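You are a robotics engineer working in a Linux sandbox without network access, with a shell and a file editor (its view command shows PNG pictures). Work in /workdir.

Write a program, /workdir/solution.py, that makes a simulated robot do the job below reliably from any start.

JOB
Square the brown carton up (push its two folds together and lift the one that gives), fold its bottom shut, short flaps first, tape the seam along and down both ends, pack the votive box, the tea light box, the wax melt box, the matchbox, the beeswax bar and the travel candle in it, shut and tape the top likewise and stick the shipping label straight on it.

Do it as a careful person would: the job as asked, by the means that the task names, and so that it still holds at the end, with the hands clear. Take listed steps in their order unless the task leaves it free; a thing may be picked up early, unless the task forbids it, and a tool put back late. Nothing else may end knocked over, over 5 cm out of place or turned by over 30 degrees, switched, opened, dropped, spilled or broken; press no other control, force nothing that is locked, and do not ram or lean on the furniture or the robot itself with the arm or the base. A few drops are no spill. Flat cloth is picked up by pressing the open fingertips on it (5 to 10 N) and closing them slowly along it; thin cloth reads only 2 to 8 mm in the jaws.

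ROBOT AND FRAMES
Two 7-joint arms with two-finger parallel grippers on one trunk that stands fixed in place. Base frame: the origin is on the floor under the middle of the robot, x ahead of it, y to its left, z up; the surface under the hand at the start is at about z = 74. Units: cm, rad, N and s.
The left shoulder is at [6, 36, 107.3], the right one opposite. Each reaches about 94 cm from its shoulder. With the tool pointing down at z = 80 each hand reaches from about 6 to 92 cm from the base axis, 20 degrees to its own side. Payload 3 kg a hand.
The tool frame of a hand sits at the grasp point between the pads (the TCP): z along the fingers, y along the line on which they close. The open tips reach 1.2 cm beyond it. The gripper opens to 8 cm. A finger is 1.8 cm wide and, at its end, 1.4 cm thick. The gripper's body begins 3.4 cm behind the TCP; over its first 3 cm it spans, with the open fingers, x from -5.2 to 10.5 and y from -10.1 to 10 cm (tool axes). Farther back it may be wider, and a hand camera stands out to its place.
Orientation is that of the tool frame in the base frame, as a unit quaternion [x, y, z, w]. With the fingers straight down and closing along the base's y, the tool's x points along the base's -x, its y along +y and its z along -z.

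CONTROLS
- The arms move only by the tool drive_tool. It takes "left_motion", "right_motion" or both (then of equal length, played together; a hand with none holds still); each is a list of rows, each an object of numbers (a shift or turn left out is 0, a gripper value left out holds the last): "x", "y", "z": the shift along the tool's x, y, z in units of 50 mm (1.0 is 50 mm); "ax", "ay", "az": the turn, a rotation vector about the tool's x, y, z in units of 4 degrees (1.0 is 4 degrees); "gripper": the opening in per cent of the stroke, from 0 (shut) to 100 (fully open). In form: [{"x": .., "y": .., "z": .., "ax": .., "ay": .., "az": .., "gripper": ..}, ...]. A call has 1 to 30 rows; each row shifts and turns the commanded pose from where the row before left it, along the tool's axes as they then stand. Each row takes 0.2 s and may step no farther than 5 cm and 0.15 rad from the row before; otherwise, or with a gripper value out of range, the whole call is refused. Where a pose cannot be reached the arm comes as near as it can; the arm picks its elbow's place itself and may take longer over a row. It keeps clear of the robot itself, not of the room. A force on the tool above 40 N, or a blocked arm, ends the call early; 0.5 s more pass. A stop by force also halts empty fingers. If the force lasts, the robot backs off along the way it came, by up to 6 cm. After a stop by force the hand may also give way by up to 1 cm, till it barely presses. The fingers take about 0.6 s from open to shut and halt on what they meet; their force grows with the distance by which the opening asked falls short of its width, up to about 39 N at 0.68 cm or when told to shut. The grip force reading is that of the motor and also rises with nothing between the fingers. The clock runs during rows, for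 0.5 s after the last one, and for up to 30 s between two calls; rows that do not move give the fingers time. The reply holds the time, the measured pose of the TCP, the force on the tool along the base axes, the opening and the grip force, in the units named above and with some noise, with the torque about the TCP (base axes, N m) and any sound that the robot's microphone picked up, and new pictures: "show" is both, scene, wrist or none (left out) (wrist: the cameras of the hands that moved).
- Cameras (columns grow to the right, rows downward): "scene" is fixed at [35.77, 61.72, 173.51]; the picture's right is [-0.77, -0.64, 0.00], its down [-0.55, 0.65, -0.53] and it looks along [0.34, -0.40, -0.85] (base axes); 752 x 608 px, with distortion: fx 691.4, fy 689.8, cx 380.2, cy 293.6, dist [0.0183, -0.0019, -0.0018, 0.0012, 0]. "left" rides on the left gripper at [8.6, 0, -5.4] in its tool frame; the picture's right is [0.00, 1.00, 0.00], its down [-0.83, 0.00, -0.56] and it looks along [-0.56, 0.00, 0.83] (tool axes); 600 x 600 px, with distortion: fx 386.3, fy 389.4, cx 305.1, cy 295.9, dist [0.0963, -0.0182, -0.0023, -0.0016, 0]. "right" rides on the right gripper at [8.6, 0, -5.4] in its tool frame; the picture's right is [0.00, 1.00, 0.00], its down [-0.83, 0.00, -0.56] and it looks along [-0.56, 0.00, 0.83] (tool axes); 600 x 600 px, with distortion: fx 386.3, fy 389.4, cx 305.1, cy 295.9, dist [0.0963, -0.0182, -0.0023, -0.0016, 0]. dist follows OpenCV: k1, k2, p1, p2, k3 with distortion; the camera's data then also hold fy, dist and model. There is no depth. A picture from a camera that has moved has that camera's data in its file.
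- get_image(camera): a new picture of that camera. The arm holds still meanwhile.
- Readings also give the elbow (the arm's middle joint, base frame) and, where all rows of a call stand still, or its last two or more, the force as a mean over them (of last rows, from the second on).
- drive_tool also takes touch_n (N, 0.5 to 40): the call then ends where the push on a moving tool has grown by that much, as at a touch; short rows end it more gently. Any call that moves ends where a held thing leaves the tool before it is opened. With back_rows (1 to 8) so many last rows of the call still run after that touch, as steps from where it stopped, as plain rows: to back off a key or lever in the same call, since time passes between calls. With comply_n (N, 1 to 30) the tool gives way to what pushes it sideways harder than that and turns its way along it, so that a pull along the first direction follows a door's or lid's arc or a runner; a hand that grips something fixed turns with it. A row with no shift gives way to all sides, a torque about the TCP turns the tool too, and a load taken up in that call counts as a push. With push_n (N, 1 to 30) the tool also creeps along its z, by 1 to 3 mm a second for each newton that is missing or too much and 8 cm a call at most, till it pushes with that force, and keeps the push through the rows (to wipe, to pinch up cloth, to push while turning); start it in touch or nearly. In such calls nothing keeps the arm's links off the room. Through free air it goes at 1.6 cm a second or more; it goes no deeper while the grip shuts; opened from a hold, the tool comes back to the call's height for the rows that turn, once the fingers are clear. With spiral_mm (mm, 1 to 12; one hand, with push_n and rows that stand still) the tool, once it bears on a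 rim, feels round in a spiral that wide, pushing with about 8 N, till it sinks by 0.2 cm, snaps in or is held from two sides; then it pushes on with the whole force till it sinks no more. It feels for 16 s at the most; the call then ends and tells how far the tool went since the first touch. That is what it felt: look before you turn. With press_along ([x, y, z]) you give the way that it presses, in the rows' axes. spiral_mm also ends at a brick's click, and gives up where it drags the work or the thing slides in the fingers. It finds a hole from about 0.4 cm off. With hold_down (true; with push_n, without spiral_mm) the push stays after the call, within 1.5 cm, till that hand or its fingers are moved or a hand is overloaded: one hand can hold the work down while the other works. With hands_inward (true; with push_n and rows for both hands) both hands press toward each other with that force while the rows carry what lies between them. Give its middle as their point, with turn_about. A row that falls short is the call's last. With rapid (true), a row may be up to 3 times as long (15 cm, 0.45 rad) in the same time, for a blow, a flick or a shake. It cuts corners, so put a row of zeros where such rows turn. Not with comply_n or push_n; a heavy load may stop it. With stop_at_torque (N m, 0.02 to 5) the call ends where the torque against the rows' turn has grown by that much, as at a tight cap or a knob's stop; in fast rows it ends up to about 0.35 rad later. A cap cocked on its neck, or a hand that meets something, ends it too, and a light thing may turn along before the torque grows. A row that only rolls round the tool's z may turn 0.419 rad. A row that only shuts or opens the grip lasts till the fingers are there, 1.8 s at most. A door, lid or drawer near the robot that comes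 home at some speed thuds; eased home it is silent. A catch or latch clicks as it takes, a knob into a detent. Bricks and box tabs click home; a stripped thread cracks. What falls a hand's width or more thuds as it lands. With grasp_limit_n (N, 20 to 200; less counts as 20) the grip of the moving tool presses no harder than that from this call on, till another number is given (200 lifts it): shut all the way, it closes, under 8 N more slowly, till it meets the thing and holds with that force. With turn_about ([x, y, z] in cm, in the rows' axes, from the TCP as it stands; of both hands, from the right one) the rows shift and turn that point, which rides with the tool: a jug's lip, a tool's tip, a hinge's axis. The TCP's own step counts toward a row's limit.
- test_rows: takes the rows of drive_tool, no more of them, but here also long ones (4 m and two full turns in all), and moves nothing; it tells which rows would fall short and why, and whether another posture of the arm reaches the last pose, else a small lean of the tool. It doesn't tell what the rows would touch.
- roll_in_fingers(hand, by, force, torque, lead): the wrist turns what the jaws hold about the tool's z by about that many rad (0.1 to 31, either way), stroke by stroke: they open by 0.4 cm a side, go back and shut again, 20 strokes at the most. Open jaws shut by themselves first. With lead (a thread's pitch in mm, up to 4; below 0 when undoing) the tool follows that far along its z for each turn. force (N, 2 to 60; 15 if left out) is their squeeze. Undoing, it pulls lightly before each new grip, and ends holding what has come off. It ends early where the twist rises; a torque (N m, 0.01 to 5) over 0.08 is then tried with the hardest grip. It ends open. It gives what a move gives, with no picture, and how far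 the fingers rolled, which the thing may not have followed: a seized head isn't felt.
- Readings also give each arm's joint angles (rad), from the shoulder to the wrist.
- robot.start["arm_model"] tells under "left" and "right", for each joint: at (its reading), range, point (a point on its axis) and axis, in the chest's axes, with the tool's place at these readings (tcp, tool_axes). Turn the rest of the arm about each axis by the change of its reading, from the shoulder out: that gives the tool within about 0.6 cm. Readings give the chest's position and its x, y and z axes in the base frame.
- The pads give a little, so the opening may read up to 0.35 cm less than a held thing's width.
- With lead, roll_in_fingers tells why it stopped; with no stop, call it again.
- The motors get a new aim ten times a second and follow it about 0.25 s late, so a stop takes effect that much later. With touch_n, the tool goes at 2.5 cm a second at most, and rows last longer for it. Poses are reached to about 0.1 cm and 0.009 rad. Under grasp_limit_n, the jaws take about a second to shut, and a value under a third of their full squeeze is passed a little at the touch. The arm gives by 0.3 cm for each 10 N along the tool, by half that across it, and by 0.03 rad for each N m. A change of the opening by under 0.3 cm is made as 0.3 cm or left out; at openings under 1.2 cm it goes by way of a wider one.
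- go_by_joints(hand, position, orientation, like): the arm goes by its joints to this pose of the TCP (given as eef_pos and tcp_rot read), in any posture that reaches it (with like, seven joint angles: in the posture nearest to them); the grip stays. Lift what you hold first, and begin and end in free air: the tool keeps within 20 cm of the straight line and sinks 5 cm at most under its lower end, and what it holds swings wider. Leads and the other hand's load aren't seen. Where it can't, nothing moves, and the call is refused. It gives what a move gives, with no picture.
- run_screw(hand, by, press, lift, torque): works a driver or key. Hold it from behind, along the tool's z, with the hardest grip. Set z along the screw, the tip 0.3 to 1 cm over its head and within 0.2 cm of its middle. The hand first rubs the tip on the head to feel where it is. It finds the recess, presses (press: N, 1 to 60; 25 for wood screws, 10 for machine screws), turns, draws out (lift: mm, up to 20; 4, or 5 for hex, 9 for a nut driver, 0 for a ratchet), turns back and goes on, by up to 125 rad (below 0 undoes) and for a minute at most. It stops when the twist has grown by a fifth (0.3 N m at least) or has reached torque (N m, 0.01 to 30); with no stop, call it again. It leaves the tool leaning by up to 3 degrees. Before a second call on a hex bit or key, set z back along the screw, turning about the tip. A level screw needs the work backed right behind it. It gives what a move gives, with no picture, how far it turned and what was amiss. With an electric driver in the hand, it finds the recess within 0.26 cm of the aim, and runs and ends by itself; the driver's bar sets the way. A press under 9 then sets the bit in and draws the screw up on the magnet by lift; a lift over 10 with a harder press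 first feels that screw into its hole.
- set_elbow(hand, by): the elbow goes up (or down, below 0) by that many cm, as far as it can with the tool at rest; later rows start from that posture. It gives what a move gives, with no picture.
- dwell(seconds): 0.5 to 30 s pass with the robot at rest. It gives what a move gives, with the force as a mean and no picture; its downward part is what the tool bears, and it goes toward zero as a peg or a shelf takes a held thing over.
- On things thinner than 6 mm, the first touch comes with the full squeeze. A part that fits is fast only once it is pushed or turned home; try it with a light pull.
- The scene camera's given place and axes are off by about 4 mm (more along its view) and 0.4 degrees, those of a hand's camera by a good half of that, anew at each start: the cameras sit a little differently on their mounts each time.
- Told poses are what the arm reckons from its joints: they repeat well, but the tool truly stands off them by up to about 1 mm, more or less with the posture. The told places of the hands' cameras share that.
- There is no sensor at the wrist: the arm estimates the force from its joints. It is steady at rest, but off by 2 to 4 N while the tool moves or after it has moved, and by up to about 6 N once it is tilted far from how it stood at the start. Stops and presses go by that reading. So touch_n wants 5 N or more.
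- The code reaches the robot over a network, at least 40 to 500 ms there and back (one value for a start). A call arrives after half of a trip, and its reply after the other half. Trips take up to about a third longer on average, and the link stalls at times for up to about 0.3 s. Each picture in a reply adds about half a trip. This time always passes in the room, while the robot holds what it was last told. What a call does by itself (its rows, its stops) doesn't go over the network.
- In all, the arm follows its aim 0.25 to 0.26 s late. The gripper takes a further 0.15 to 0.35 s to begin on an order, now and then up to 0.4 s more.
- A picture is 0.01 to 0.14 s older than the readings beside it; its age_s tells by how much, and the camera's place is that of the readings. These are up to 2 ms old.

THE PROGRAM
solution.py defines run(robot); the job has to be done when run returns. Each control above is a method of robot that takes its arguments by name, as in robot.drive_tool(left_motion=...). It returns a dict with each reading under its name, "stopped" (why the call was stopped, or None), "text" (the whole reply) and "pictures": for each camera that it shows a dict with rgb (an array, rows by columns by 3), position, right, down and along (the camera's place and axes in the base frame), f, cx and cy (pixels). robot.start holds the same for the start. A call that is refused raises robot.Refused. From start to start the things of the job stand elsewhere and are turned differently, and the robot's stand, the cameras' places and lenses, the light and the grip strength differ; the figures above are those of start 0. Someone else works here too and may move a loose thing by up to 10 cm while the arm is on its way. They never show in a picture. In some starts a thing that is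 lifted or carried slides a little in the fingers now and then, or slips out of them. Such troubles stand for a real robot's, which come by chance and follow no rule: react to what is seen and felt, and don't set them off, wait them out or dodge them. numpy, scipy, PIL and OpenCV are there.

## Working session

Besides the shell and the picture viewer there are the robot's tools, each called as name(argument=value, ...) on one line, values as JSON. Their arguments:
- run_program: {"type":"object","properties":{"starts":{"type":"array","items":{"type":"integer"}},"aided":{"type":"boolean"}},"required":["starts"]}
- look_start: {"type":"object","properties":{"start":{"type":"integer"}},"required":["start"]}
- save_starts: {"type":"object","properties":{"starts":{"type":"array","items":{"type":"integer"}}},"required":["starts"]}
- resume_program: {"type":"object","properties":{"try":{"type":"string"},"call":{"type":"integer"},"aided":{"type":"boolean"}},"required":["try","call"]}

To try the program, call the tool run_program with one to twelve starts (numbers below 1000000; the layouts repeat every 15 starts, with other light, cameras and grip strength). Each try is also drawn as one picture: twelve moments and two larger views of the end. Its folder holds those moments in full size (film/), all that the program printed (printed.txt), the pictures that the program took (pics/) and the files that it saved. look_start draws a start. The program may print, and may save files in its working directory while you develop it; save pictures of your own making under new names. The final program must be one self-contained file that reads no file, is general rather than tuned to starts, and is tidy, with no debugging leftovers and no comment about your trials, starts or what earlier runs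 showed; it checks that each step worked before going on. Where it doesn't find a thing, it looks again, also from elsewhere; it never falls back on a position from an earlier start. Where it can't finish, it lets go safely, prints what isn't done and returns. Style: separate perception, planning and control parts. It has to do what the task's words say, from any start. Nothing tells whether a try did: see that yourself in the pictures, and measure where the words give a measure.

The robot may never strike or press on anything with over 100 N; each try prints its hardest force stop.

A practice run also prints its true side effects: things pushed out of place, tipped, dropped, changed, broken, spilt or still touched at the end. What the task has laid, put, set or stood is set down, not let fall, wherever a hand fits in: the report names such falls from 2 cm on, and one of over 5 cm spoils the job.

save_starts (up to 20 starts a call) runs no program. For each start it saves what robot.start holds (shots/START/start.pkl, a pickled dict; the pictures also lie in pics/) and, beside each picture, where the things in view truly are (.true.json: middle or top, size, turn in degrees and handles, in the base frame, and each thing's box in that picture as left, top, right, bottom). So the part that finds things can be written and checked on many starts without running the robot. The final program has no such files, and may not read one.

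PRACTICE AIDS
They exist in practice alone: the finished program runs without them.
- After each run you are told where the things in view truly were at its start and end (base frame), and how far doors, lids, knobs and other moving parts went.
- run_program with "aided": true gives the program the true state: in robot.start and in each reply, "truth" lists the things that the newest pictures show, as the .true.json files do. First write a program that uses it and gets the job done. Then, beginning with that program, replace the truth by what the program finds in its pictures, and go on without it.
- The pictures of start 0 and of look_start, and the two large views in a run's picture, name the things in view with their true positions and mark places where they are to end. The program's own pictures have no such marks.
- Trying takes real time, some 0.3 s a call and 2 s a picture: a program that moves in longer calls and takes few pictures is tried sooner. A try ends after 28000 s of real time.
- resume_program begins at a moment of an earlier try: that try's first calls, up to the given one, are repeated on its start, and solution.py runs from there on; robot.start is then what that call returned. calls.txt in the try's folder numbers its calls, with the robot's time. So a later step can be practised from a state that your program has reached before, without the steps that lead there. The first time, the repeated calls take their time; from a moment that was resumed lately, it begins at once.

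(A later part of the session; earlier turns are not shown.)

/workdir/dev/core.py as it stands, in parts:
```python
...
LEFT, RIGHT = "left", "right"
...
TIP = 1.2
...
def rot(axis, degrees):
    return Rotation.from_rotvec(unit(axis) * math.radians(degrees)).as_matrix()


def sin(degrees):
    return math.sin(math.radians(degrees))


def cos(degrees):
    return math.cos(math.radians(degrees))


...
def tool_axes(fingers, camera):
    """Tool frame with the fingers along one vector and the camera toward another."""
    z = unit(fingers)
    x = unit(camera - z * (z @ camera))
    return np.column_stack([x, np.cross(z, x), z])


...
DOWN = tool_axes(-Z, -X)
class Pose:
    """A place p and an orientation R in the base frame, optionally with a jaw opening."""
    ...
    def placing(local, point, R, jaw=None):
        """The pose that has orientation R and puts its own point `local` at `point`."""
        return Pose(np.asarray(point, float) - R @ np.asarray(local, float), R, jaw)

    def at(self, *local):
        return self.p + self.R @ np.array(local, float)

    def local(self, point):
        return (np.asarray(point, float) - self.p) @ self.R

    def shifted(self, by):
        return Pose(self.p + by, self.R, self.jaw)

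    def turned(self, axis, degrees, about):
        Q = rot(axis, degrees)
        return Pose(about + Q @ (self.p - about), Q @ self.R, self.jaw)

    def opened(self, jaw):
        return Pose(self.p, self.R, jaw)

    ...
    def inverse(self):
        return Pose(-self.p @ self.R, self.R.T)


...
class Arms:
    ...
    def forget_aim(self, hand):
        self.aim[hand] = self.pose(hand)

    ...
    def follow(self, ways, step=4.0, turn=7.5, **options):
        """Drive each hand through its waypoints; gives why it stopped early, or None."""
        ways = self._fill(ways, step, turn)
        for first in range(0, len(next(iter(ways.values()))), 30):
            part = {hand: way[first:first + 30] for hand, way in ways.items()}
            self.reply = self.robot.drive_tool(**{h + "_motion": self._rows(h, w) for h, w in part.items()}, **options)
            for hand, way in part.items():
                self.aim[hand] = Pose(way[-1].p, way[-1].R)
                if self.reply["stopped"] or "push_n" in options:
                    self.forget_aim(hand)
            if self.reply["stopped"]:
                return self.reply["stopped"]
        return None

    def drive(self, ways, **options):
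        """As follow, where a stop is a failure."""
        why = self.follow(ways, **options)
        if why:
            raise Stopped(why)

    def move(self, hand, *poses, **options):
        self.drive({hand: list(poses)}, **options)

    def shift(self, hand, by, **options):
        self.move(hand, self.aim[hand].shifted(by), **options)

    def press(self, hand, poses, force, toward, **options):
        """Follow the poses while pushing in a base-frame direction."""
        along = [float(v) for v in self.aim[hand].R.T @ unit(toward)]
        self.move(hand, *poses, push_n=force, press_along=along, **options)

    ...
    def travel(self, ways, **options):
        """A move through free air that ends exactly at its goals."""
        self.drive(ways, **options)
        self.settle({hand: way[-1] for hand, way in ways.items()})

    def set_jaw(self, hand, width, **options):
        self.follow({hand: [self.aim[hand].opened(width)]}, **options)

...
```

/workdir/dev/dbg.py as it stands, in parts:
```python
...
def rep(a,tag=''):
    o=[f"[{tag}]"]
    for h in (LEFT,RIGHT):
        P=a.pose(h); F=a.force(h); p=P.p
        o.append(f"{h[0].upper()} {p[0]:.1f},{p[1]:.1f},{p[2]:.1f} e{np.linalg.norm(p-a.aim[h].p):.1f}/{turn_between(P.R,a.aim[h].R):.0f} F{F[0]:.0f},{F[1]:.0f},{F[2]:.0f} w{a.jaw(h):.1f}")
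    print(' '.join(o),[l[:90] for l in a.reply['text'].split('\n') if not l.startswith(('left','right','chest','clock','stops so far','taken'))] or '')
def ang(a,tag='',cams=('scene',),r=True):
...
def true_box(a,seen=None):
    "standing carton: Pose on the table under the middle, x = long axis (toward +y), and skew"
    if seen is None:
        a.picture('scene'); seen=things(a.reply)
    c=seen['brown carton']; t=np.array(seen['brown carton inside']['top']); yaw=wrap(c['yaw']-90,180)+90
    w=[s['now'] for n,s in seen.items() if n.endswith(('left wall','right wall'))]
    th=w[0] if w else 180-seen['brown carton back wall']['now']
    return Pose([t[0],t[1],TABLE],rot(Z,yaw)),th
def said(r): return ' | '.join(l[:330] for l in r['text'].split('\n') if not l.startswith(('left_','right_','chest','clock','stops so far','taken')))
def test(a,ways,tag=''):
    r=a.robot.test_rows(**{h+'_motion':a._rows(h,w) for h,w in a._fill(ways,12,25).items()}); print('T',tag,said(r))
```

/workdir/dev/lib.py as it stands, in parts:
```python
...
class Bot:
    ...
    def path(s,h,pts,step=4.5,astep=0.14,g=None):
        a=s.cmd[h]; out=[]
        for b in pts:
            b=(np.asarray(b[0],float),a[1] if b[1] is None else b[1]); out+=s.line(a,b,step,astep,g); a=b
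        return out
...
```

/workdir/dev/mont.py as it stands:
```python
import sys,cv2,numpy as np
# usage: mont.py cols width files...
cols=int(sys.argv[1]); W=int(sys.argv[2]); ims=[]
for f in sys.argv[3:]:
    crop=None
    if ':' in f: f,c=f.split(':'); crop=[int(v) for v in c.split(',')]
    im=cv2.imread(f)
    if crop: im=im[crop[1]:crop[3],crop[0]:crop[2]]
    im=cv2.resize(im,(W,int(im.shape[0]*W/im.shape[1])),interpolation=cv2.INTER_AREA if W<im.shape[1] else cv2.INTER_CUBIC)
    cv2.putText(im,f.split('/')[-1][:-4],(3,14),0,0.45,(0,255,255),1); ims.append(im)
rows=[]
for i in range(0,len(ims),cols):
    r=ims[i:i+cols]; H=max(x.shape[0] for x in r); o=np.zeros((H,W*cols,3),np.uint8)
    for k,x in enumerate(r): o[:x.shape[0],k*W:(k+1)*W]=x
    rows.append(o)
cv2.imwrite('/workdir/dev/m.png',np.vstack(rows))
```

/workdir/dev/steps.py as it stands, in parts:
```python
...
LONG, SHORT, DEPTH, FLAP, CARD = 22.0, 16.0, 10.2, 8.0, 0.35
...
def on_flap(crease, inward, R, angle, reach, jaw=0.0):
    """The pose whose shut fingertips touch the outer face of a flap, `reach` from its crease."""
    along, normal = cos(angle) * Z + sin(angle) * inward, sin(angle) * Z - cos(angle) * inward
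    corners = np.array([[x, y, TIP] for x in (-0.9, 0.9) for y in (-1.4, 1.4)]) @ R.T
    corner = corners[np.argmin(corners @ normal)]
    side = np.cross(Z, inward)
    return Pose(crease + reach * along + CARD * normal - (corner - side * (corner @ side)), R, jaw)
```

```bash
cd /workdir; python3 - <<'EOF'
s=open('dev/core.py').read()
s=s.replace('''            for hand, way in part.items():
                self.aim[hand] = Pose(way[-1].p, way[-1].R)
                if self.reply["stopped"] or "push_n" in options:
                    self.forget_aim(hand)
            if self.reply["stopped"]:
                return self.reply["stopped"]
''','''            short = [line for line in self.reply["text"].splitlines() if "out of reach" in line]
            why = self.reply["stopped"] or (short[0] if short else None)
            for hand, way in part.items():
                self.aim[hand] = Pose(way[-1].p, way[-1].R)
                if why or "push_n" in options:
                    self.forget_aim(hand)
            if why:
                return why
''')
open('dev/core.py','w').write(s)
s=open('dev/dbg.py').read()
s=s.replace("'stops so far','taken'))] or '')","'stops so far','taken'))] or '')")
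s=s.replace("('left_','right_','chest','clock','stops so far','taken')))","('left_','right_','chest','clock','stops so far','taken')) and 'joints allow' not in l)")
open('dev/dbg.py','w').write(s)
EOF
cat > solution.py <<'EOF'
import sys
sys.path.insert(0,'/workdir/dev')
from steps import *
@guarded
def run(a):
    B=Pose([64.15,3.1,74],rot(Z,90)); e1,e2=B.R[:,0],B.R[:,1]
    H=(LEFT,RIGHT)
    def Q(h,phi,d):
        s=1 if h==LEFT else -1
        R=rot(e1,-50 if h==LEFT else -6)@tool_axes(-Z,s*e2)
        return on_flap(B.at(s*1.5,s*8,18.2),-s*e2,R,phi,d)
    a.move(RIGHT,Q(RIGHT,-12,5.5).shifted(6*Z-3*Y),Q(RIGHT,-12,5.5))
    a.move(LEFT,Q(LEFT,-15,5.5).shifted(8*Z),Q(LEFT,-15,5.5)); ang(a,'ready')
    test(a,{h:[Q(h,30,5.5),Q(h,60,5),Q(h,90,4)] for h in H},'both')
    last=-12
    for t in (15,30,50,70,90):
        a.drive({h:[Q(h,p,np.interp(p,[30,90],[5.5,4])) for p in np.linspace(last,t,int(abs(t-last)/4)+1)[1:]] for h in H}); last=t
        ang(a,t)
EOF
```

```text
(no output)
```

resume_program(try="021_start1", call=86, aided=true)

```text
start 1: the program ran to its end; ended at 172 s after 10 calls; force stops 1, the hardest at 47 N; side effects: pc carton back bottom is still touched; pc carton front bottom is still touched; picture: runs/023_start1/film.png
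truly, at the start (base frame, cm): brown carton middle [73.0, 18.0, 74.2], turned -90.0 degrees; votive box middle [73.2, 57.1, 76.1], turned 25.0 degrees; brown carton inside top [68.5, 18.0, 82.3], turned -90.0 degrees; tea light box middle [73.5, 46.4, 75.7], turned -29.0 degrees; wax melt box middle [85.4, 47.4, 75.4], turned -173.0 degrees; matchbox middle [67.3, 34.0, 74.9], turned -155.0 degrees; beeswax bar middle [86.1, 36.8, 75.1], turned -153.0 degrees; travel candle middle [65.2, 56.2, 75.8], turned 12.0 degrees; shipping label middle [77.5, -34.0, 81.5], turned -90.0 degrees; red tape gun middle [73.9, -19.1, 76.9], turned 10.0 degrees; brown carton right bottom flap middle [64.3, -1.0, 74.5], turned to -0.0 degrees (shut 90.0, open 0.0); brown carton right wall middle [73.0, -1.0, 74.5], turned to 2.0 degrees (shut 90.0, open 0.0); brown carton back bottom flap middle [63.9, 2.0, 75.1], turned to 0.0 degrees (shut 90.0, open 0.0); brown carton back wall middle [73.0, 2.0, 75.1], turned to 178.0 degrees (shut 90.0, open 0.0); brown carton right top flap middle [81.7, -1.0, 74.5], turned to -0.0 degrees (shut 90.0, open 0.0); brown carton back top flap middle [82.1, 2.0, 75.1], turned to 0.0 degrees (shut 90.0, open 0.0)
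truly, at the end (base frame, cm): brown carton middle [56.3, 3.7, 87.1], turned -96.0 degrees; votive box middle [73.2, 57.1, 76.1], turned 25.0 degrees; brown carton inside top [64.5, 2.8, 91.6], turned -96.0 degrees; tea light box middle [73.5, 46.4, 75.7], turned -29.0 degrees; wax melt box middle [85.4, 47.4, 75.4], turned -173.0 degrees; beeswax bar middle [86.1, 36.8, 75.1], turned -153.0 degrees; travel candle middle [65.2, 56.2, 75.8], turned 12.0 degrees; shipping label middle [77.5, -34.0, 81.5], turned -90.0 degrees; brown carton front bottom flap middle [57.2, 3.6, 96.2], turned to 13.0 degrees (shut 90.0, open 0.0); brown carton back bottom flap middle [71.7, 2.1, 96.2], turned to 13.3 degrees (shut 90.0, open 0.0); brown carton right bottom flap middle [63.7, -4.3, 92.6], turned to 78.9 degrees (shut 90.0, open 0.0); brown carton left bottom flap middle [65.2, 10.0, 92.6], turned to 78.7 degrees (shut 90.0, open 0.0); brown carton back wall middle [72.6, 2.0, 87.1], turned to 90.1 degrees (shut 90.0, open 0.0); brown carton left wall middle [65.7, 14.0, 87.1], turned to 89.9 degrees (shut 90.0, open 0.0); brown carton right wall middle [63.3, -8.3, 87.1], turned to 89.9 degrees (shut 90.0, open 0.0); brown carton front top flap middle [56.4, 3.7, 78.0], turned to 0.5 degrees (shut 90.0, open 0.0)
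truly, parts that move: brown carton right bottom flap turns from 90 (shut) to 0 (open) degrees: -0 at the start, -0 to 78.9 on the way, 78.9 at the end; brown carton right wall turns from 90 (shut) to 0 (open) degrees: 2 at the start, 2 to 90 on the way, 89.9 at the end; brown carton back bottom flap turns from 90 (shut) to 0 (open) degrees: 0 at the start, -1.3 to 14 on the way, 13.3 at the end; brown carton back wall turns from 90 (shut) to 0 (open) degrees: 178 at the start, 90 to 178 on the way, 90.1 at the end; brown carton right top flap turns from 90 (shut) to 0 (open) degrees: -0 at the start, -0 to 0.3 on the way, 0.3 at the end; brown carton back top flap turns from 90 (shut) to 0 (open) degrees: 0 at the start, 0 to 0.6 on the way, 0.6 at the end; brown carton left bottom flap turns from 90 (shut) to 0 (open) degrees: 78.6 at the start, 78.5 to 78.8 on the way, 78.7 at the end; brown carton left wall turns from 90 (shut) to 0 (open) degrees: 88.2 at the start, 88.2 to 90 on the way, 89.9 at the end
[ready] L 53.0,4.6,97.5 e0.2/0 F1,2,-0 w0.0 R 74.5,1.7,98.8 e0.1/0 F0,0,2 w0.0 
    C[56.0, 3.2, 87.1] y-89 t90 lbof=79 lw=88 rbof=78 rw=88
T both every row is in reach
[15] L 55.7,4.5,97.7 e0.1/0 F-6,2,2 w0.0 R 72.1,1.6,99.1 e0.3/1 F5,0,3 w0.0 
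    C[56.1, 3.4, 87.1] y-92 t90 babof=13 fbof=12 lbof=78 lw=90 rbof=78 rw=90
[30] L 56.0,4.3,97.6 e1.2/0 F-36,4,9 w0.0 R 71.9,0.9,99.1 e1.7/2 F38,-2,8 w0.0 
    C[56.3, 3.6, 87.1] y-96 t90 babof=14 fbof=14 lbof=79 lw=90 rbof=79 rw=90
FAILED stopped in row 2 (right hand): the force on the tool passed its limit at 47 N (the readings are from after the stop); the commanded pose is now the measured one ['run:17']
[fail] L 56.0,4.3,97.5 e0.0/0 F-2,2,3 w0.0 R 72.1,0.7,99.2 e0.0/0 F5,-1,3 w0.0 ['stopped in row 2 (right hand): the force on the tool passed its limit at 47 N (the reading']
    C[56.3, 3.7, 87.1] y-96 t90 babof=13 fbof=13 lbof=79 lw=90 rbof=79 rw=90
```

```bash
cd /workdir
cat >> dev/steps.py <<'EOF'


def shut_long_flaps(arms, rim):
    """rim: pose in the middle of the long flaps' creases, x along the seam (to the left), y toward the robot."""
    e1, e2 = rim.R[:, 0], rim.R[:, 1]
    hold = Pose.placing([0, 0, TIP], rim.at(0, 3.6, -0.3), rot(e1, -4) @ tool_axes(-Z, e2), 8)
    crease = rim.at(0, -SHORT / 2, 0)
    pinch = Pose(rim.at(-LONG / 2 + 0.6, -SHORT / 2 - CARD / 2, 6), tool_axes(e1, Z), 4)
    arms.travel({LEFT: [hold.shifted(14 * Z)], RIGHT: [pinch.shifted(-8 * e1 + 6 * Z)]})
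    arms.move(LEFT, hold.shifted(4 * Z), hold, step=1.5)
    arms.move(RIGHT, pinch.shifted(-5 * e1), pinch, step=2)
    arms.set_jaw(RIGHT, 0)
    ang(arms, 'pinched')
    pinch = pinch.opened(None)
    arms.move(RIGHT, *[pinch.turned(e1, -a, crease) for a in range(5, 51, 5)])
    ang(arms, 50)
    straddle = Pose.placing([0, 0, TIP], rim.at(0, 6, 5.3), tool_axes(-Z, e1), 8)
    arms.move(LEFT, hold.shifted(11 * Z), straddle.shifted(6 * Z))
    arms.move(RIGHT, *[pinch.turned(e1, -a, crease) for a in (54, 58, 62)])
    ang(arms, 62)
    arms.move(LEFT, straddle, straddle.shifted(-6 * e2), step=1)
    ang(arms, 'across')
    leaning = rot(e2, 30) @ straddle.R
    arms.move(LEFT, Pose.placing([0.9, 0, TIP], rim.at(3.5, 0, 2.7), leaning), step=0.7, turn=4)
    ang(arms, 'down')
    arms.set_jaw(RIGHT, 1.6)
    arms.shift(RIGHT, -6 * e1, step=1.5)
    arms.move(LEFT, Pose.placing([0.9, 0, TIP], rim.at(3.5, 0, 0.2), leaning), step=0.5)
    ang(arms, 'flat')
    arms.press(LEFT, [arms.aim[LEFT]] * 6, 20, -Z, hold_down=True)
    ang(arms, 'held')
EOF
cat > solution.py <<'EOF'
import sys
sys.path.insert(0,'/workdir/dev')
from steps import *
@guarded
def run(a):
    shut_long_flaps(a,Pose([64.2,3.1,92.2],rot(Z,90.7)))
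EOF
```

```text
(no output)
```

resume_program(try="021_start1", call=85, aided=true)

```text
start 1: the program ran to its end; ended at 192 s after 20 calls; force stops 0; side effects: pc carton back bottom is still touched; pc carton front bottom is still touched; picture: runs/024_start1/film.png
truly, at the start (base frame, cm): brown carton middle [73.0, 18.0, 74.2], turned -90.0 degrees; votive box middle [73.2, 57.1, 76.1], turned 25.0 degrees; brown carton inside top [68.5, 18.0, 82.3], turned -90.0 degrees; tea light box middle [73.5, 46.4, 75.7], turned -29.0 degrees; wax melt box middle [85.4, 47.4, 75.4], turned -173.0 degrees; matchbox middle [67.3, 34.0, 74.9], turned -155.0 degrees; beeswax bar middle [86.1, 36.8, 75.1], turned -153.0 degrees; travel candle middle [65.2, 56.2, 75.8], turned 12.0 degrees; shipping label middle [77.5, -34.0, 81.5], turned -90.0 degrees; red tape gun middle [73.9, -19.1, 76.9], turned 10.0 degrees; brown carton right bottom flap middle [64.3, -1.0, 74.5], turned to -0.0 degrees (shut 90.0, open 0.0); brown carton right wall middle [73.0, -1.0, 74.5], turned to 2.0 degrees (shut 90.0, open 0.0); brown carton back bottom flap middle [63.9, 2.0, 75.1], turned to 0.0 degrees (shut 90.0, open 0.0); brown carton back wall middle [73.0, 2.0, 75.1], turned to 178.0 degrees (shut 90.0, open 0.0); brown carton right top flap middle [81.7, -1.0, 74.5], turned to -0.0 degrees (shut 90.0, open 0.0); brown carton back top flap middle [82.1, 2.0, 75.1], turned to 0.0 degrees (shut 90.0, open 0.0)
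truly, at the end (base frame, cm): brown carton middle [58.4, 5.0, 87.1], turned -98.0 degrees; brown carton inside top [66.5, 3.9, 91.6], turned -98.0 degrees; tea light box middle [73.5, 46.4, 75.7], turned -29.0 degrees; wax melt box middle [85.4, 47.4, 75.4], turned -173.0 degrees; beeswax bar middle [86.1, 36.8, 75.1], turned -153.0 degrees; shipping label middle [77.5, -34.0, 81.5], turned -90.0 degrees; brown carton front bottom flap middle [61.7, 4.5, 94.5], turned to 55.6 degrees (shut 90.0, open 0.0); brown carton left bottom flap middle [67.3, 10.8, 91.9], turned to 89.0 degrees (shut 90.0, open 0.0); brown carton back bottom flap middle [70.5, 3.0, 92.8], turned to 81.0 degrees (shut 90.0, open 0.0); brown carton right wall middle [65.0, -7.4, 87.1], turned to 88.5 degrees (shut 90.0, open 0.0); brown carton right bottom flap middle [65.6, -3.4, 91.9], turned to 89.4 degrees (shut 90.0, open 0.0); brown carton left wall middle [67.9, 14.8, 87.1], turned to 88.5 degrees (shut 90.0, open 0.0); brown carton back wall middle [74.5, 2.4, 87.1], turned to 91.5 degrees (shut 90.0, open 0.0); brown carton right top flap middle [65.0, -7.4, 78.4], turned to 0.3 degrees (shut 90.0, open 0.0); brown carton front top flap middle [58.1, 5.0, 78.0], turned to -2.9 degrees (shut 90.0, open 0.0); brown carton left top flap middle [67.9, 14.8, 78.4], turned to 0.0 degrees (shut 90.0, open 0.0)
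truly, parts that move: brown carton right bottom flap turns from 90 (shut) to 0 (open) degrees: -0 at the start, -0 to 133.4 on the way, 89.4 at the end; brown carton right wall turns from 90 (shut) to 0 (open) degrees: 2 at the start, 2 to 91.2 on the way, 88.5 at the end; brown carton back bottom flap turns from 90 (shut) to 0 (open) degrees: 0 at the start, -1.3 to 81 on the way, 81 at the end; brown carton back wall turns from 90 (shut) to 0 (open) degrees: 178 at the start, 88.8 to 178 on the way, 91.5 at the end; brown carton right top flap turns from 90 (shut) to 0 (open) degrees: -0 at the start, -0 to 0.3 on the way, 0.3 at the end; brown carton back top flap turns from 90 (shut) to 0 (open) degrees: 0 at the start, -0.1 to 0.7 on the way, 0.7 at the end; brown carton left bottom flap turns from 90 (shut) to 0 (open) degrees: 96 at the start, 78.6 to 134.4 on the way, 89 at the end; brown carton left wall turns from 90 (shut) to 0 (open) degrees: 88.3 at the start, 88.2 to 91.2 on the way, 88.5 at the end
[pinched] L 60.5,3.1,93.1 e0.1/0 F-0,-1,4 w8.0 R 72.5,-7.2,98.2 e0.1/0 F1,-2,-2 w0.3 
    C[56.0, 3.2, 87.1] y-89 t90 lbof=92 lw=88 rbof=92 rw=88
[50] L 60.5,3.1,93.1 e0.1/0 F1,-0,2 w8.0 R 67.9,-7.2,96.2 e0.1/0 F2,-2,-0 w0.3 
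    C[56.0, 3.2, 87.1] y-90 t90 babof=49 lbof=92 lw=88 rbof=92 rw=88
[62] L 58.2,3.1,104.7 e0.1/0 F2,1,0 w8.0 R 67.2,-7.2,95.2 e0.1/1 F2,-2,-3 w0.3 
    C[56.0, 3.2, 87.1] y-89 t90 babof=61 lbof=87 lw=88 rbof=89 rw=88
[across] L 63.9,3.1,98.6 e0.3/1 F-11,4,0 w8.0 R 67.4,-7.4,95.2 e0.3/1 F8,-4,-4 w0.4 
    C[57.3, 3.5, 87.8] y-96 t92 babof=64 fbof=29 lbof=89 lw=91 rbof=88 rw=91
[down] L 64.1,6.0,97.1 e0.8/1 F-4,-7,18 w8.0 R 67.2,-7.0,95.1 e0.3/1 F4,0,-3 w0.4 
    C[57.7, 4.7, 87.3] y-98 t90 babof=63 fbof=36 lbof=88 lw=89 rbof=89 rw=89
[flat] L 64.3,6.4,95.0 e1.1/1 F-1,-0,26 w8.0 R 67.2,-13.2,95.2 e0.1/0 F-1,-2,-2 w1.6 
    C[58.4, 4.9, 87.1] y-98 t90 babof=81 fbof=55 ftf=-3 lbof=89 lw=88 rbof=89 rw=88
[held] L 64.2,6.4,94.9 e0.0/0 F-0,-0,21 w8.0 R 67.2,-13.2,95.2 e0.1/0 F-0,-2,-2 w1.6 
    C[58.4, 4.9, 87.1] y-98 t90 babof=81 fbof=56 ftf=-3 lbof=89 lw=88 rbof=89 rw=88
```

```bash
cd /workdir; python3 dev/mont.py 2 640 $(ls runs/024_start1/pics/*scene.png | tail -7 | sed -n '2p;4p;5p;7p' | sed 's/$/:130,20,580,400/')
```

```text
(no output)
```

View /workdir/dev/m.png

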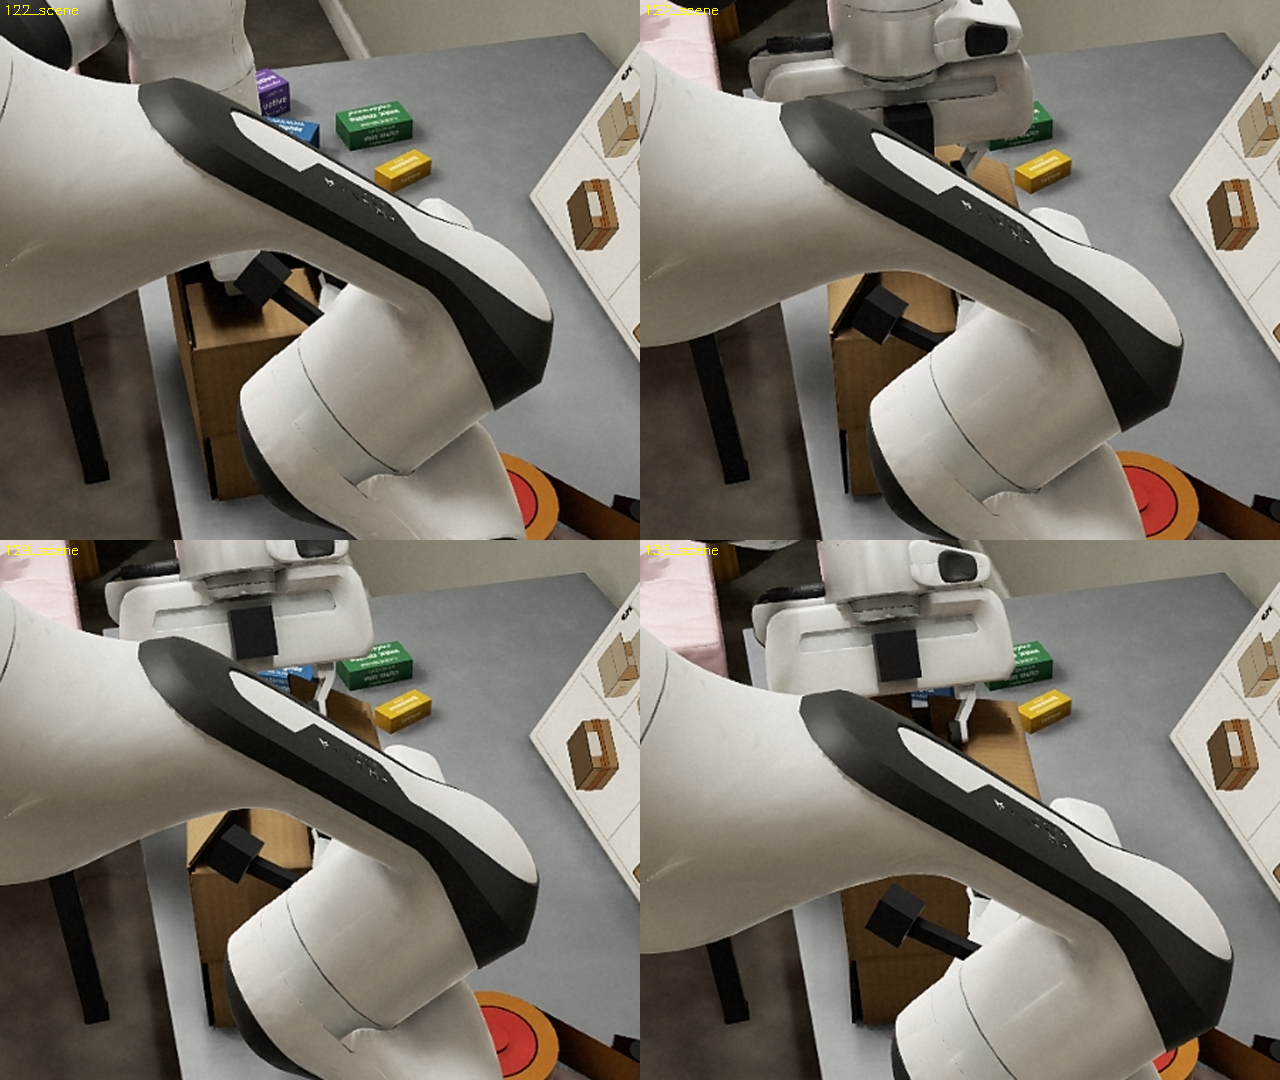

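```bash
cd /workdir; tail -20 runs/024_start1/calls.txt | head -12; cat > solution.py <<'EOF'
import sys
sys.path.insert(0,'/workdir/dev')
from steps import *
@guarded
def run(arms):
    rim=Pose([64.2,3.1,92.2],rot(Z,90.7))
    e1, e2 = rim.R[:, 0], rim.R[:, 1]
    crease = rim.at(0, -SHORT / 2, 0)
    pinch = Pose(rim.at(-LONG / 2 + 0.6, -SHORT / 2 - CARD / 2, 6), tool_axes(e1, Z))
    print(arms.reply['right_torque'])
    arms.move(RIGHT, *[pinch.turned(e1, -a, crease) for a in (66,70,72)])
    ang(arms, 72); print(arms.reply['right_torque'])
    def S(phi,d=4.2): return Pose.placing([0,0,TIP],rim.at(-1,8+CARD*cos(phi)-d*sin(phi)-4,d*cos(phi)+CARD*sin(phi)),tool_axes(-Z,e1),8)
    arms.move(LEFT,S(-15).shifted(6*Z),S(-15),step=2)
    last=-15
    for t in (10,20,30,40,55,70):
        arms.move(LEFT,*[S(p) for p in np.linspace(last,t,int((t-last)/5)+1)[1:]]); last=t; ang(arms,t)
    arms.set_jaw(RIGHT, 1.6)
    arms.shift(RIGHT, -6 * e1, step=1.5)
    arms.move(LEFT,S(78),S(85),S(90)); ang(arms,90)
    arms.press(LEFT, [arms.aim[LEFT]] * 6, 20, -Z, hold_down=True)
    ang(arms, 'held')
EOF
```

```text
86 159.3 s drive_tool
87 162.3 s drive_tool
88 164.5 s drive_tool
89 166.2 s drive_tool
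90 166.6 s get_image
91 169.7 s drive_tool
92 170.1 s get_image
93 174.3 s drive_tool
94 175.8 s drive_tool
95 176.2 s get_image
96 179.6 s drive_tool
97 179.9 s get_image
```

resume_program(try="024_start1", call=95, aided=true)

```text
start 1: the program crashed; ended at 179 s after 2 calls; force stops 0; side effects: pc carton back bottom is still touched; picture: runs/025_start1/film.png
truly, at the start (base frame, cm): brown carton middle [73.0, 18.0, 74.2], turned -90.0 degrees; votive box middle [73.2, 57.1, 76.1], turned 25.0 degrees; brown carton inside top [68.5, 18.0, 82.3], turned -90.0 degrees; tea light box middle [73.5, 46.4, 75.7], turned -29.0 degrees; wax melt box middle [85.4, 47.4, 75.4], turned -173.0 degrees; matchbox middle [67.3, 34.0, 74.9], turned -155.0 degrees; beeswax bar middle [86.1, 36.8, 75.1], turned -153.0 degrees; travel candle middle [65.2, 56.2, 75.8], turned 12.0 degrees; shipping label middle [77.5, -34.0, 81.5], turned -90.0 degrees; red tape gun middle [73.9, -19.1, 76.9], turned 10.0 degrees; brown carton right bottom flap middle [64.3, -1.0, 74.5], turned to -0.0 degrees (shut 90.0, open 0.0); brown carton right wall middle [73.0, -1.0, 74.5], turned to 2.0 degrees (shut 90.0, open 0.0); brown carton back bottom flap middle [63.9, 2.0, 75.1], turned to 0.0 degrees (shut 90.0, open 0.0); brown carton back wall middle [73.0, 2.0, 75.1], turned to 178.0 degrees (shut 90.0, open 0.0); brown carton right top flap middle [81.7, -1.0, 74.5], turned to -0.0 degrees (shut 90.0, open 0.0); brown carton back top flap middle [82.1, 2.0, 75.1], turned to 0.0 degrees (shut 90.0, open 0.0)
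truly, at the end (base frame, cm): brown carton middle [55.9, 3.2, 87.1], turned -90.0 degrees; votive box middle [73.2, 57.1, 76.1], turned 25.0 degrees; brown carton inside top [64.1, 3.3, 91.7], turned -90.0 degrees; tea light box middle [73.5, 46.4, 75.7], turned -29.0 degrees; wax melt box middle [85.4, 47.4, 75.4], turned -173.0 degrees; beeswax bar middle [86.1, 36.8, 75.1], turned -153.0 degrees; travel candle middle [65.2, 56.2, 75.8], turned 12.0 degrees; shipping label middle [77.5, -34.0, 81.5], turned -90.0 degrees; brown carton right bottom flap middle [64.2, -4.1, 91.9], turned to 89.2 degrees (shut 90.0, open 0.0); brown carton right wall middle [64.2, -8.1, 87.2], turned to 88.1 degrees (shut 90.0, open 0.0); brown carton front bottom flap middle [55.8, 3.2, 96.3], turned to -1.3 degrees (shut 90.0, open 0.0); brown carton back bottom flap middle [68.4, 2.8, 93.6], turned to 71.4 degrees (shut 90.0, open 0.0); brown carton back wall middle [72.3, 2.8, 87.3], turned to 91.9 degrees (shut 90.0, open 0.0); brown carton left bottom flap middle [63.9, 10.2, 92.0], turned to 88.0 degrees (shut 90.0, open 0.0); brown carton right top flap middle [64.2, -8.1, 78.5], turned to 0.3 degrees (shut 90.0, open 0.0); brown carton left wall middle [64.0, 14.2, 87.2], turned to 88.1 degrees (shut 90.0, open 0.0)
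truly, parts that move: brown carton right bottom flap turns from 90 (shut) to 0 (open) degrees: -0 at the start, -0 to 92 on the way, 89.2 at the end; brown carton right wall turns from 90 (shut) to 0 (open) degrees: 2 at the start, 2 to 88.3 on the way, 88.1 at the end; brown carton back bottom flap turns from 90 (shut) to 0 (open) degrees: 0 at the start, -1.3 to 71.5 on the way, 71.4 at the end; brown carton back wall turns from 90 (shut) to 0 (open) degrees: 178 at the start, 91.7 to 178 on the way, 91.9 at the end; brown carton right top flap turns from 90 (shut) to 0 (open) degrees: -0 at the start, -0 to 0.3 on the way, 0.3 at the end; brown carton back top flap turns from 90 (shut) to 0 (open) degrees: 0 at the start, 0 to 0.7 on the way, 0.7 at the end; brown carton front bottom flap turns from 90 (shut) to 0 (open) degrees: -1.3 at the start, -1.3 to -1.3 on the way, -1.3 at the end; brown carton left bottom flap turns from 90 (shut) to 0 (open) degrees: 78.6 at the start, 78.6 to 91.9 on the way, 88 at the end
[0.8, 0.18, 0.12]
[72] L 58.2,3.1,104.7 e0.0/0 F0,1,2 w8.0 R 66.7,-7.2,94.2 e0.1/0 F0,-4,-1 w0.3 
    C[55.9, 3.2, 87.1] y-90 t90 babof=71 lbof=88 lw=88 rbof=89 rw=88
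Traceback (most recent call last):
  File "/workdir/dev/dbg.py", line 27, in run
    try: f(a)
         ~^^^
  File "solution.py", line 12, in run
    ang(arms, 72); print(arms.reply['right_torque'])
                         ~~~~~~~~~~^^^^^^^^^^^^^^^^
KeyError: 'right_torque'
```

```bash
cd /workdir; sed -i "s/; print(arms.reply\['right_torque'\])//; /^    print(arms.reply/d; /in (66,70,72)/d; /ang(arms, 72)/d" solution.py
```

```text
(no output)
```

resume_program(try="025_start1", call=97, aided=true)

```text
start 1: the program ran to its end; ended at 200 s after 19 calls; force stops 0; side effects: pc carton back bottom is still touched; pc carton front bottom is still touched; picture: runs/026_start1/film.png
truly, at the start (base frame, cm): brown carton middle [73.0, 18.0, 74.2], turned -90.0 degrees; votive box middle [73.2, 57.1, 76.1], turned 25.0 degrees; brown carton inside top [68.5, 18.0, 82.3], turned -90.0 degrees; tea light box middle [73.5, 46.4, 75.7], turned -29.0 degrees; wax melt box middle [85.4, 47.4, 75.4], turned -173.0 degrees; matchbox middle [67.3, 34.0, 74.9], turned -155.0 degrees; beeswax bar middle [86.1, 36.8, 75.1], turned -153.0 degrees; travel candle middle [65.2, 56.2, 75.8], turned 12.0 degrees; shipping label middle [77.5, -34.0, 81.5], turned -90.0 degrees; red tape gun middle [73.9, -19.1, 76.9], turned 10.0 degrees; brown carton right bottom flap middle [64.3, -1.0, 74.5], turned to -0.0 degrees (shut 90.0, open 0.0); brown carton right wall middle [73.0, -1.0, 74.5], turned to 2.0 degrees (shut 90.0, open 0.0); brown carton back bottom flap middle [63.9, 2.0, 75.1], turned to 0.0 degrees (shut 90.0, open 0.0); brown carton back wall middle [73.0, 2.0, 75.1], turned to 178.0 degrees (shut 90.0, open 0.0); brown carton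 right top flap middle [81.7, -1.0, 74.5], turned to -0.0 degrees (shut 90.0, open 0.0); brown carton back top flap middle [82.1, 2.0, 75.1], turned to 0.0 degrees (shut 90.0, open 0.0)
truly, at the end (base frame, cm): brown carton middle [56.6, 3.3, 87.1], turned -92.0 degrees; brown carton inside top [64.8, 3.0, 91.6], turned -92.0 degrees; wax melt box middle [85.4, 47.4, 75.4], turned -173.0 degrees; beeswax bar middle [86.1, 36.8, 75.1], turned -153.0 degrees; travel candle middle [65.2, 56.2, 75.8], turned 12.0 degrees; shipping label middle [77.5, -34.0, 81.5], turned -90.0 degrees; brown carton front bottom flap middle [60.7, 3.1, 92.3], turned to 88.4 degrees (shut 90.0, open 0.0); brown carton back bottom flap middle [68.9, 2.6, 92.3], turned to 88.5 degrees (shut 90.0, open 0.0); brown carton right bottom flap middle [64.6, -4.3, 91.8], turned to 89.6 degrees (shut 90.0, open 0.0); brown carton left bottom flap middle [65.1, 10.0, 91.8], turned to 89.6 degrees (shut 90.0, open 0.0); brown carton right wall middle [64.4, -8.3, 87.1], turned to 89.1 degrees (shut 90.0, open 0.0); brown carton back wall middle [73.0, 2.4, 87.1], turned to 90.9 degrees (shut 90.0, open 0.0); brown carton right top flap middle [64.3, -8.3, 78.4], turned to 0.3 degrees (shut 90.0, open 0.0); brown carton front top flap middle [56.7, 3.3, 78.0], turned to 1.1 degrees (shut 90.0, open 0.0); brown carton back top flap middle [72.9, 2.4, 78.0], turned to 1.7 degrees (shut 90.0, open 0.0); red tape gun middle [73.9, -19.2, 76.9], turned 10.0 degrees
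truly, parts that move: brown carton right bottom flap turns from 90 (shut) to 0 (open) degrees: -0 at the start, -0 to 89.6 on the way, 89.6 at the end; brown carton right wall turns from 90 (shut) to 0 (open) degrees: 2 at the start, 2 to 89.2 on the way, 89.1 at the end; brown carton back bottom flap turns from 90 (shut) to 0 (open) degrees: 0 at the start, 0 to 88.5 on the way, 88.5 at the end; brown carton back wall turns from 90 (shut) to 0 (open) degrees: 178 at the start, 90.8 to 178 on the way, 90.9 at the end; brown carton right top flap turns from 90 (shut) to 0 (open) degrees: -0 at the start, -0 to 0.3 on the way, 0.3 at the end; brown carton back top flap turns from 90 (shut) to 0 (open) degrees: 0 at the start, 0 to 2.6 on the way, 1.7 at the end; brown carton front bottom flap turns from 90 (shut) to 0 (open) degrees: -1.3 at the start, -1.3 to 88.4 on the way, 88.4 at the end; brown carton left bottom flap turns from 90 (shut) to 0 (open) degrees: 87 at the start, 87 to 89.6 on the way, 89.6 at the end
[10] L 60.4,2.0,97.5 e0.2/1 F-4,-2,3 w8.0 R 66.8,-7.4,94.2 e0.2/1 F4,-4,-3 w0.3 
    C[56.2, 3.3, 87.1] y-90 t90 babof=72 fbof=6 lbof=88 lw=88 rbof=89 rw=88
[20] L 61.1,2.0,97.5 e0.2/1 F-7,1,2 w8.0 R 66.9,-7.5,94.2 e0.3/1 F5,-4,-3 w0.3 
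    C[56.5, 3.3, 87.1] y-92 t90 babof=72 fbof=11 lbof=88 lw=89 rbof=89 rw=89
[30] L 61.7,1.9,97.3 e0.3/1 F-11,3,6 w8.0 R 66.9,-7.5,94.2 e0.4/1 F7,-5,-3 w0.3 
    C[56.7, 3.3, 87.1] y-92 t90 babof=72 fbof=18 lbof=88 lw=89 rbof=89 rw=89
[40] L 62.4,1.9,97.1 e0.4/1 F-8,2,7 w8.0 R 66.9,-7.5,94.2 e0.4/1 F7,-5,-3 w0.3 
    C[56.7, 3.3, 87.1] y-93 t90 babof=72 fbof=28 lbof=88 lw=89 rbof=89 rw=89
[55] L 63.3,1.9,96.5 e0.4/1 F-4,1,8 w8.0 R 66.9,-7.5,94.2 e0.3/1 F5,-5,-3 w0.3 
    C[56.6, 3.3, 87.1] y-93 t90 babof=71 fbof=44 lbof=88 lw=89 rbof=89 rw=89
[70] L 64.0,1.9,95.5 e0.4/1 F-2,0,9 w8.0 R 66.8,-7.5,94.2 e0.2/1 F2,-5,-3 w0.3 
    C[56.5, 3.3, 87.1] y-92 t90 babof=71 fbof=61 lbof=88 lw=89 rbof=89 rw=89
[90] L 64.6,1.9,94.6 e0.9/0 F1,-2,18 w7.9 R 66.7,-13.3,94.2 e0.1/1 F0,-2,-3 w1.6 
    C[56.8, 3.3, 87.1] y-92 t90 babof=78 batf=3 fbof=76 lbof=89 lw=89 rbof=89 rw=89
[held] L 64.5,1.9,94.0 e0.0/0 F1,-1,14 w7.9 R 66.7,-13.3,94.2 e0.1/1 F0,-3,-3 w1.6 
    C[56.7, 3.3, 87.1] y-92 t90 babof=87 batf=2 fbof=86 lbof=90 lw=89 rbof=90 rw=89
```

```bash
cd /workdir
cat >> dev/steps.py <<'EOF'


ROLLER_RADIUS = 1.15
ROLLER = np.array([14.2, -5.1, 0.0])
GUN_GRASP = Pose(np.array([-4.2, -1.7, 0.0]) - ROLLER, DOWN)


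def gun_pose(roller, travel, slope):
    """The hand that holds the roller at a point, the handle leading and `slope` degrees above level."""
    u, v = -cos(slope) * travel - sin(slope) * Z, -sin(slope) * travel + cos(slope) * Z
    return Pose(roller, np.column_stack([u, v, np.cross(u, v)])) * GUN_GRASP
EOF
cat > solution.py <<'EOF'
import sys
sys.path.insert(0,'/workdir/dev')
from steps import *
@guarded
def run(arms):
    rim=Pose([64.8,2.9,92.2],rot(Z,88))
    e1, e2 = rim.R[:, 0], rim.R[:, 1]
    arms.move(RIGHT,arms.aim[RIGHT].shifted(-6*Y+6*Z),Pose([68,-24,100],rot(Z,10)@DOWN,6))
    leaning = rot(e2, 30) @ tool_axes(-Z,e1)
    arms.shift(LEFT,6.3*Z,step=1); ang(arms,'up')
    arms.move(LEFT,Pose.placing([0.9, 0, TIP], rim.at(6, 0, 7), leaning))
    arms.move(LEFT,Pose.placing([0.9, 0, TIP], rim.at(6, 0, 0.3), leaning),step=0.7)
    arms.press(LEFT, [arms.aim[LEFT]] * 8, 24, -Z, hold_down=True)
    s=ang(arms, 'held')
    G=Pose([73.9,-19.2,76.9],rot(Z,10)); g=Pose(G.at(*ROLLER),G.R)*GUN_GRASP
    arms.travel({RIGHT:[g.shifted(8*Z)]}); arms.move(RIGHT,g,step=1.5); rep(arms,'at')
    arms.set_jaw(RIGHT,0); rep(arms,'grip'); print(arms.reply['right_torque'])
    arms.move(RIGHT,g.shifted(3*Z),step=1)
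    arms.move(RIGHT,g.shifted(28*Z-4*Y),step=2.5); ang(arms,'lift',('scene','right'))
    B,th=true_box(arms,s); e1=B.R[:,0]
    p=gun_pose(B.at(-11.4-1.15-3,0,14),e1,88)
    test(arms,{RIGHT:[p.shifted(5*Z-5*e1),p]})
    arms.travel({RIGHT:[p.shifted(5*Z-5*e1),p]},step=2.5,turn=5); s=ang(arms,'ready',('scene','left'))
    print(s.get('red tape gun'),list(s))
EOF
```

```text
(no output)
```

resume_program(try="026_start1", call=116, aided=true)

```text
start 1: the program ran to its end; ended at 239 s after 20 calls; force stops 0; side effects: pc carton back bottom is still touched; pc carton front bottom is still touched; pc gun is still touched; picture: runs/027_start1/film.png
truly, at the start (base frame, cm): brown carton middle [73.0, 18.0, 74.2], turned -90.0 degrees; votive box middle [73.2, 57.1, 76.1], turned 25.0 degrees; brown carton inside top [68.5, 18.0, 82.3], turned -90.0 degrees; tea light box middle [73.5, 46.4, 75.7], turned -29.0 degrees; wax melt box middle [85.4, 47.4, 75.4], turned -173.0 degrees; matchbox middle [67.3, 34.0, 74.9], turned -155.0 degrees; beeswax bar middle [86.1, 36.8, 75.1], turned -153.0 degrees; travel candle middle [65.2, 56.2, 75.8], turned 12.0 degrees; shipping label middle [77.5, -34.0, 81.5], turned -90.0 degrees; red tape gun middle [73.9, -19.1, 76.9], turned 10.0 degrees; brown carton right bottom flap middle [64.3, -1.0, 74.5], turned to -0.0 degrees (shut 90.0, open 0.0); brown carton right wall middle [73.0, -1.0, 74.5], turned to 2.0 degrees (shut 90.0, open 0.0); brown carton back bottom flap middle [63.9, 2.0, 75.1], turned to 0.0 degrees (shut 90.0, open 0.0); brown carton back wall middle [73.0, 2.0, 75.1], turned to 178.0 degrees (shut 90.0, open 0.0); brown carton right top flap middle [81.7, -1.0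, 74.5], turned to -0.0 degrees (shut 90.0, open 0.0); brown carton back top flap middle [82.1, 2.0, 75.1], turned to 0.0 degrees (shut 90.0, open 0.0)
truly, at the end (base frame, cm): brown carton middle [56.6, 3.3, 87.1], turned -92.0 degrees; brown carton inside top [64.7, 3.0, 91.6], turned -92.0 degrees; tea light box middle [73.5, 46.4, 75.7], turned -29.0 degrees; wax melt box middle [85.4, 47.4, 75.4], turned -173.0 degrees; beeswax bar middle [86.1, 36.8, 75.1], turned -153.0 degrees; shipping label middle [77.5, -34.0, 81.5], turned -90.0 degrees; brown carton left bottom flap middle [65.0, 10.0, 91.8], turned to 90.0 degrees (shut 90.0, open 0.0); red tape gun middle [64.8, -17.1, 102.6], turned -71.0 degrees; brown carton front bottom flap middle [60.6, 3.2, 92.2], turned to 90.3 degrees (shut 90.0, open 0.0); brown carton back bottom flap middle [68.8, 2.6, 92.2], turned to 90.3 degrees (shut 90.0, open 0.0); brown carton left wall middle [65.2, 14.1, 87.1], turned to 89.2 degrees (shut 90.0, open 0.0); brown carton back wall middle [72.9, 2.5, 87.1], turned to 90.8 degrees (shut 90.0, open 0.0); brown carton right bottom flap middle [64.5, -4.2, 91.8], turned to 90.0 degrees (shut 90.0, open 0.0); brown carton right wall middle [64.3, -8.3, 87.1], turned to 89.2 degrees (shut 90.0, open 0.0); brown carton back top flap middle [72.8, 2.5, 78.0], turned to 1.6 degrees (shut 90.0, open 0.0); brown carton front top flap middle [56.6, 3.3, 78.0], turned to 1.0 degrees (shut 90.0, open 0.0)
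truly, parts that move: brown carton right bottom flap turns from 90 (shut) to 0 (open) degrees: -0 at the start, -0 to 90 on the way, 90 at the end; brown carton right wall turns from 90 (shut) to 0 (open) degrees: 2 at the start, 2 to 89.2 on the way, 89.2 at the end; brown carton back bottom flap turns from 90 (shut) to 0 (open) degrees: 0 at the start, 0 to 90.3 on the way, 90.3 at the end; brown carton back wall turns from 90 (shut) to 0 (open) degrees: 178 at the start, 90.8 to 178 on the way, 90.8 at the end; brown carton right top flap turns from 90 (shut) to 0 (open) degrees: -0 at the start, -0 to 0.3 on the way, 0.3 at the end; brown carton back top flap turns from 90 (shut) to 0 (open) degrees: 0 at the start, 0 to 2.1 on the way, 1.6 at the end; brown carton front bottom flap turns from 90 (shut) to 0 (open) degrees: -1.3 at the start, -1.3 to 90.3 on the way, 90.3 at the end; brown carton left bottom flap turns from 90 (shut) to 0 (open) degrees: 87 at the start, 87 to 90 on the way, 90 at the end
[up] L 64.4,2.1,98.9 e1.3/0 F1,-1,-1 w8.0 R 68.1,-24.0,100.0 e0.1/0 F0,-0,2 w6.0 
    C[56.5, 3.3, 87.1] y-92 t90 babof=52 fbof=51 lbof=88 lw=89 rbof=88 rw=89
[held] L 65.0,8.8,93.8 e0.0/0 F-2,-1,24 w7.9 R 68.1,-23.9,100.0 e0.1/0 F1,-1,2 w6.0 
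    C[56.6, 3.3, 87.1] y-92 t90 babof=90 batf=2 fbof=90 lbof=90 lw=89 rbof=90 rw=89
[at] L 65.0,8.8,93.8 e0.1/0 F-2,-1,24 w7.9 R 70.3,-21.6,77.8 e0.9/2 F-5,-2,17 w6.0 
[grip] L 65.0,8.8,93.8 e0.1/0 F-2,-1,23 w7.9 R 70.2,-21.6,77.8 e0.9/2 F-6,-3,20 w2.2 
[-0.91, -0.82, -0.48]
[lift] L 65.0,8.8,93.8 e0.0/0 F-2,-1,25 w7.9 R 70.2,-25.7,104.9 e0.2/1 F-1,1,-4 w2.2 
    C[56.5, 3.3, 87.1] y-92 t90 babof=90 fbof=90 lbof=90 lw=89 rbof=90 rw=89
T  every row is in reach
[ready] L 65.1,8.9,93.8 e0.1/0 F-1,-0,25 w7.9 R 64.0,-15.2,106.5 e0.1/0 F-2,-2,-1 w2.2 
    C[56.6, 3.3, 87.1] y-92 t90 babof=90 batf=2 fbof=90 lbof=90 lw=89 rbof=90 rw=89
{'name': 'red tape gun', 'centre': [64.8, -17.1, 102.6], 'size': [30.7, 12.5, 5.8], 'yaw': -71.0, 'tilt': 91, 'foot_top_z': [87.0, 118.2], 'handles': [[64.8, -15.1, 111.9]]} ['brown carton', 'brown carton inside', 'tea light box', 'wax melt box', 'beeswax bar', 'shipping label', 'brown carton left bottom flap', 'red tape gun', 'brown carton front bottom flap', 'brown carton back bottom flap', 'brown carton back wall', 'brown carton right bottom flap', 'brown carton right wall', 'brown carton back top flap', 'brown carton front top flap', 'brown carton right top flap', 'brown carton left wall']
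```

```bash
cd /workdir
cat > solution.py <<'EOF'
import sys
sys.path.insert(0,'/workdir/dev')
from steps import *
@guarded
def run(arms):
    rim=Pose([64.75-0.8,2.9,92.4],rot(Z,88))
    e1, e2 = rim.R[:, 0], rim.R[:, 1]
    def g(s,h,th): return gun_pose(rim.at(s,0,h),e1,th)
    def look(t):
        s=ang(arms,t,('scene','left')); print([ (n,v) for n,v in s.items() if 'tape' in n and 'gun' not in n] or '',end='')
    arms.move(RIGHT,g(-13.2,-4.5,88),step=0.6)
    arms.press(RIGHT,[arms.aim[RIGHT]]*10,8,e1); print(said(arms.reply)); look('wall')
    arms.press(RIGHT,[arms.aim[RIGHT].shifted(3.6*Z)],8,e1,step=0.3); print(said(arms.reply)); look('edge')
    r=(arms.aim[RIGHT]*GUN_GRASP.inverse()).p; print(rim.local(r))
    s0=rim.local(r)[0]+1.15
    arms.move(RIGHT,*[g(s0-1.15*cos(t),1.05*sin(t),88-t/6) for t in (0,22,45,68,90)],g(s0+0.6,1.05,70),step=0.4,turn=3); look('top')
    arms.press(RIGHT,[arms.aim[RIGHT]]*4+[arms.aim[RIGHT].shifted(6*e1)],12,-Z,step=0.4); print(said(arms.reply)); look('run')
    r=(arms.aim[RIGHT]*GUN_GRASP.inverse()).p; print(rim.local(r))
EOF
```

```text
(no output)
```

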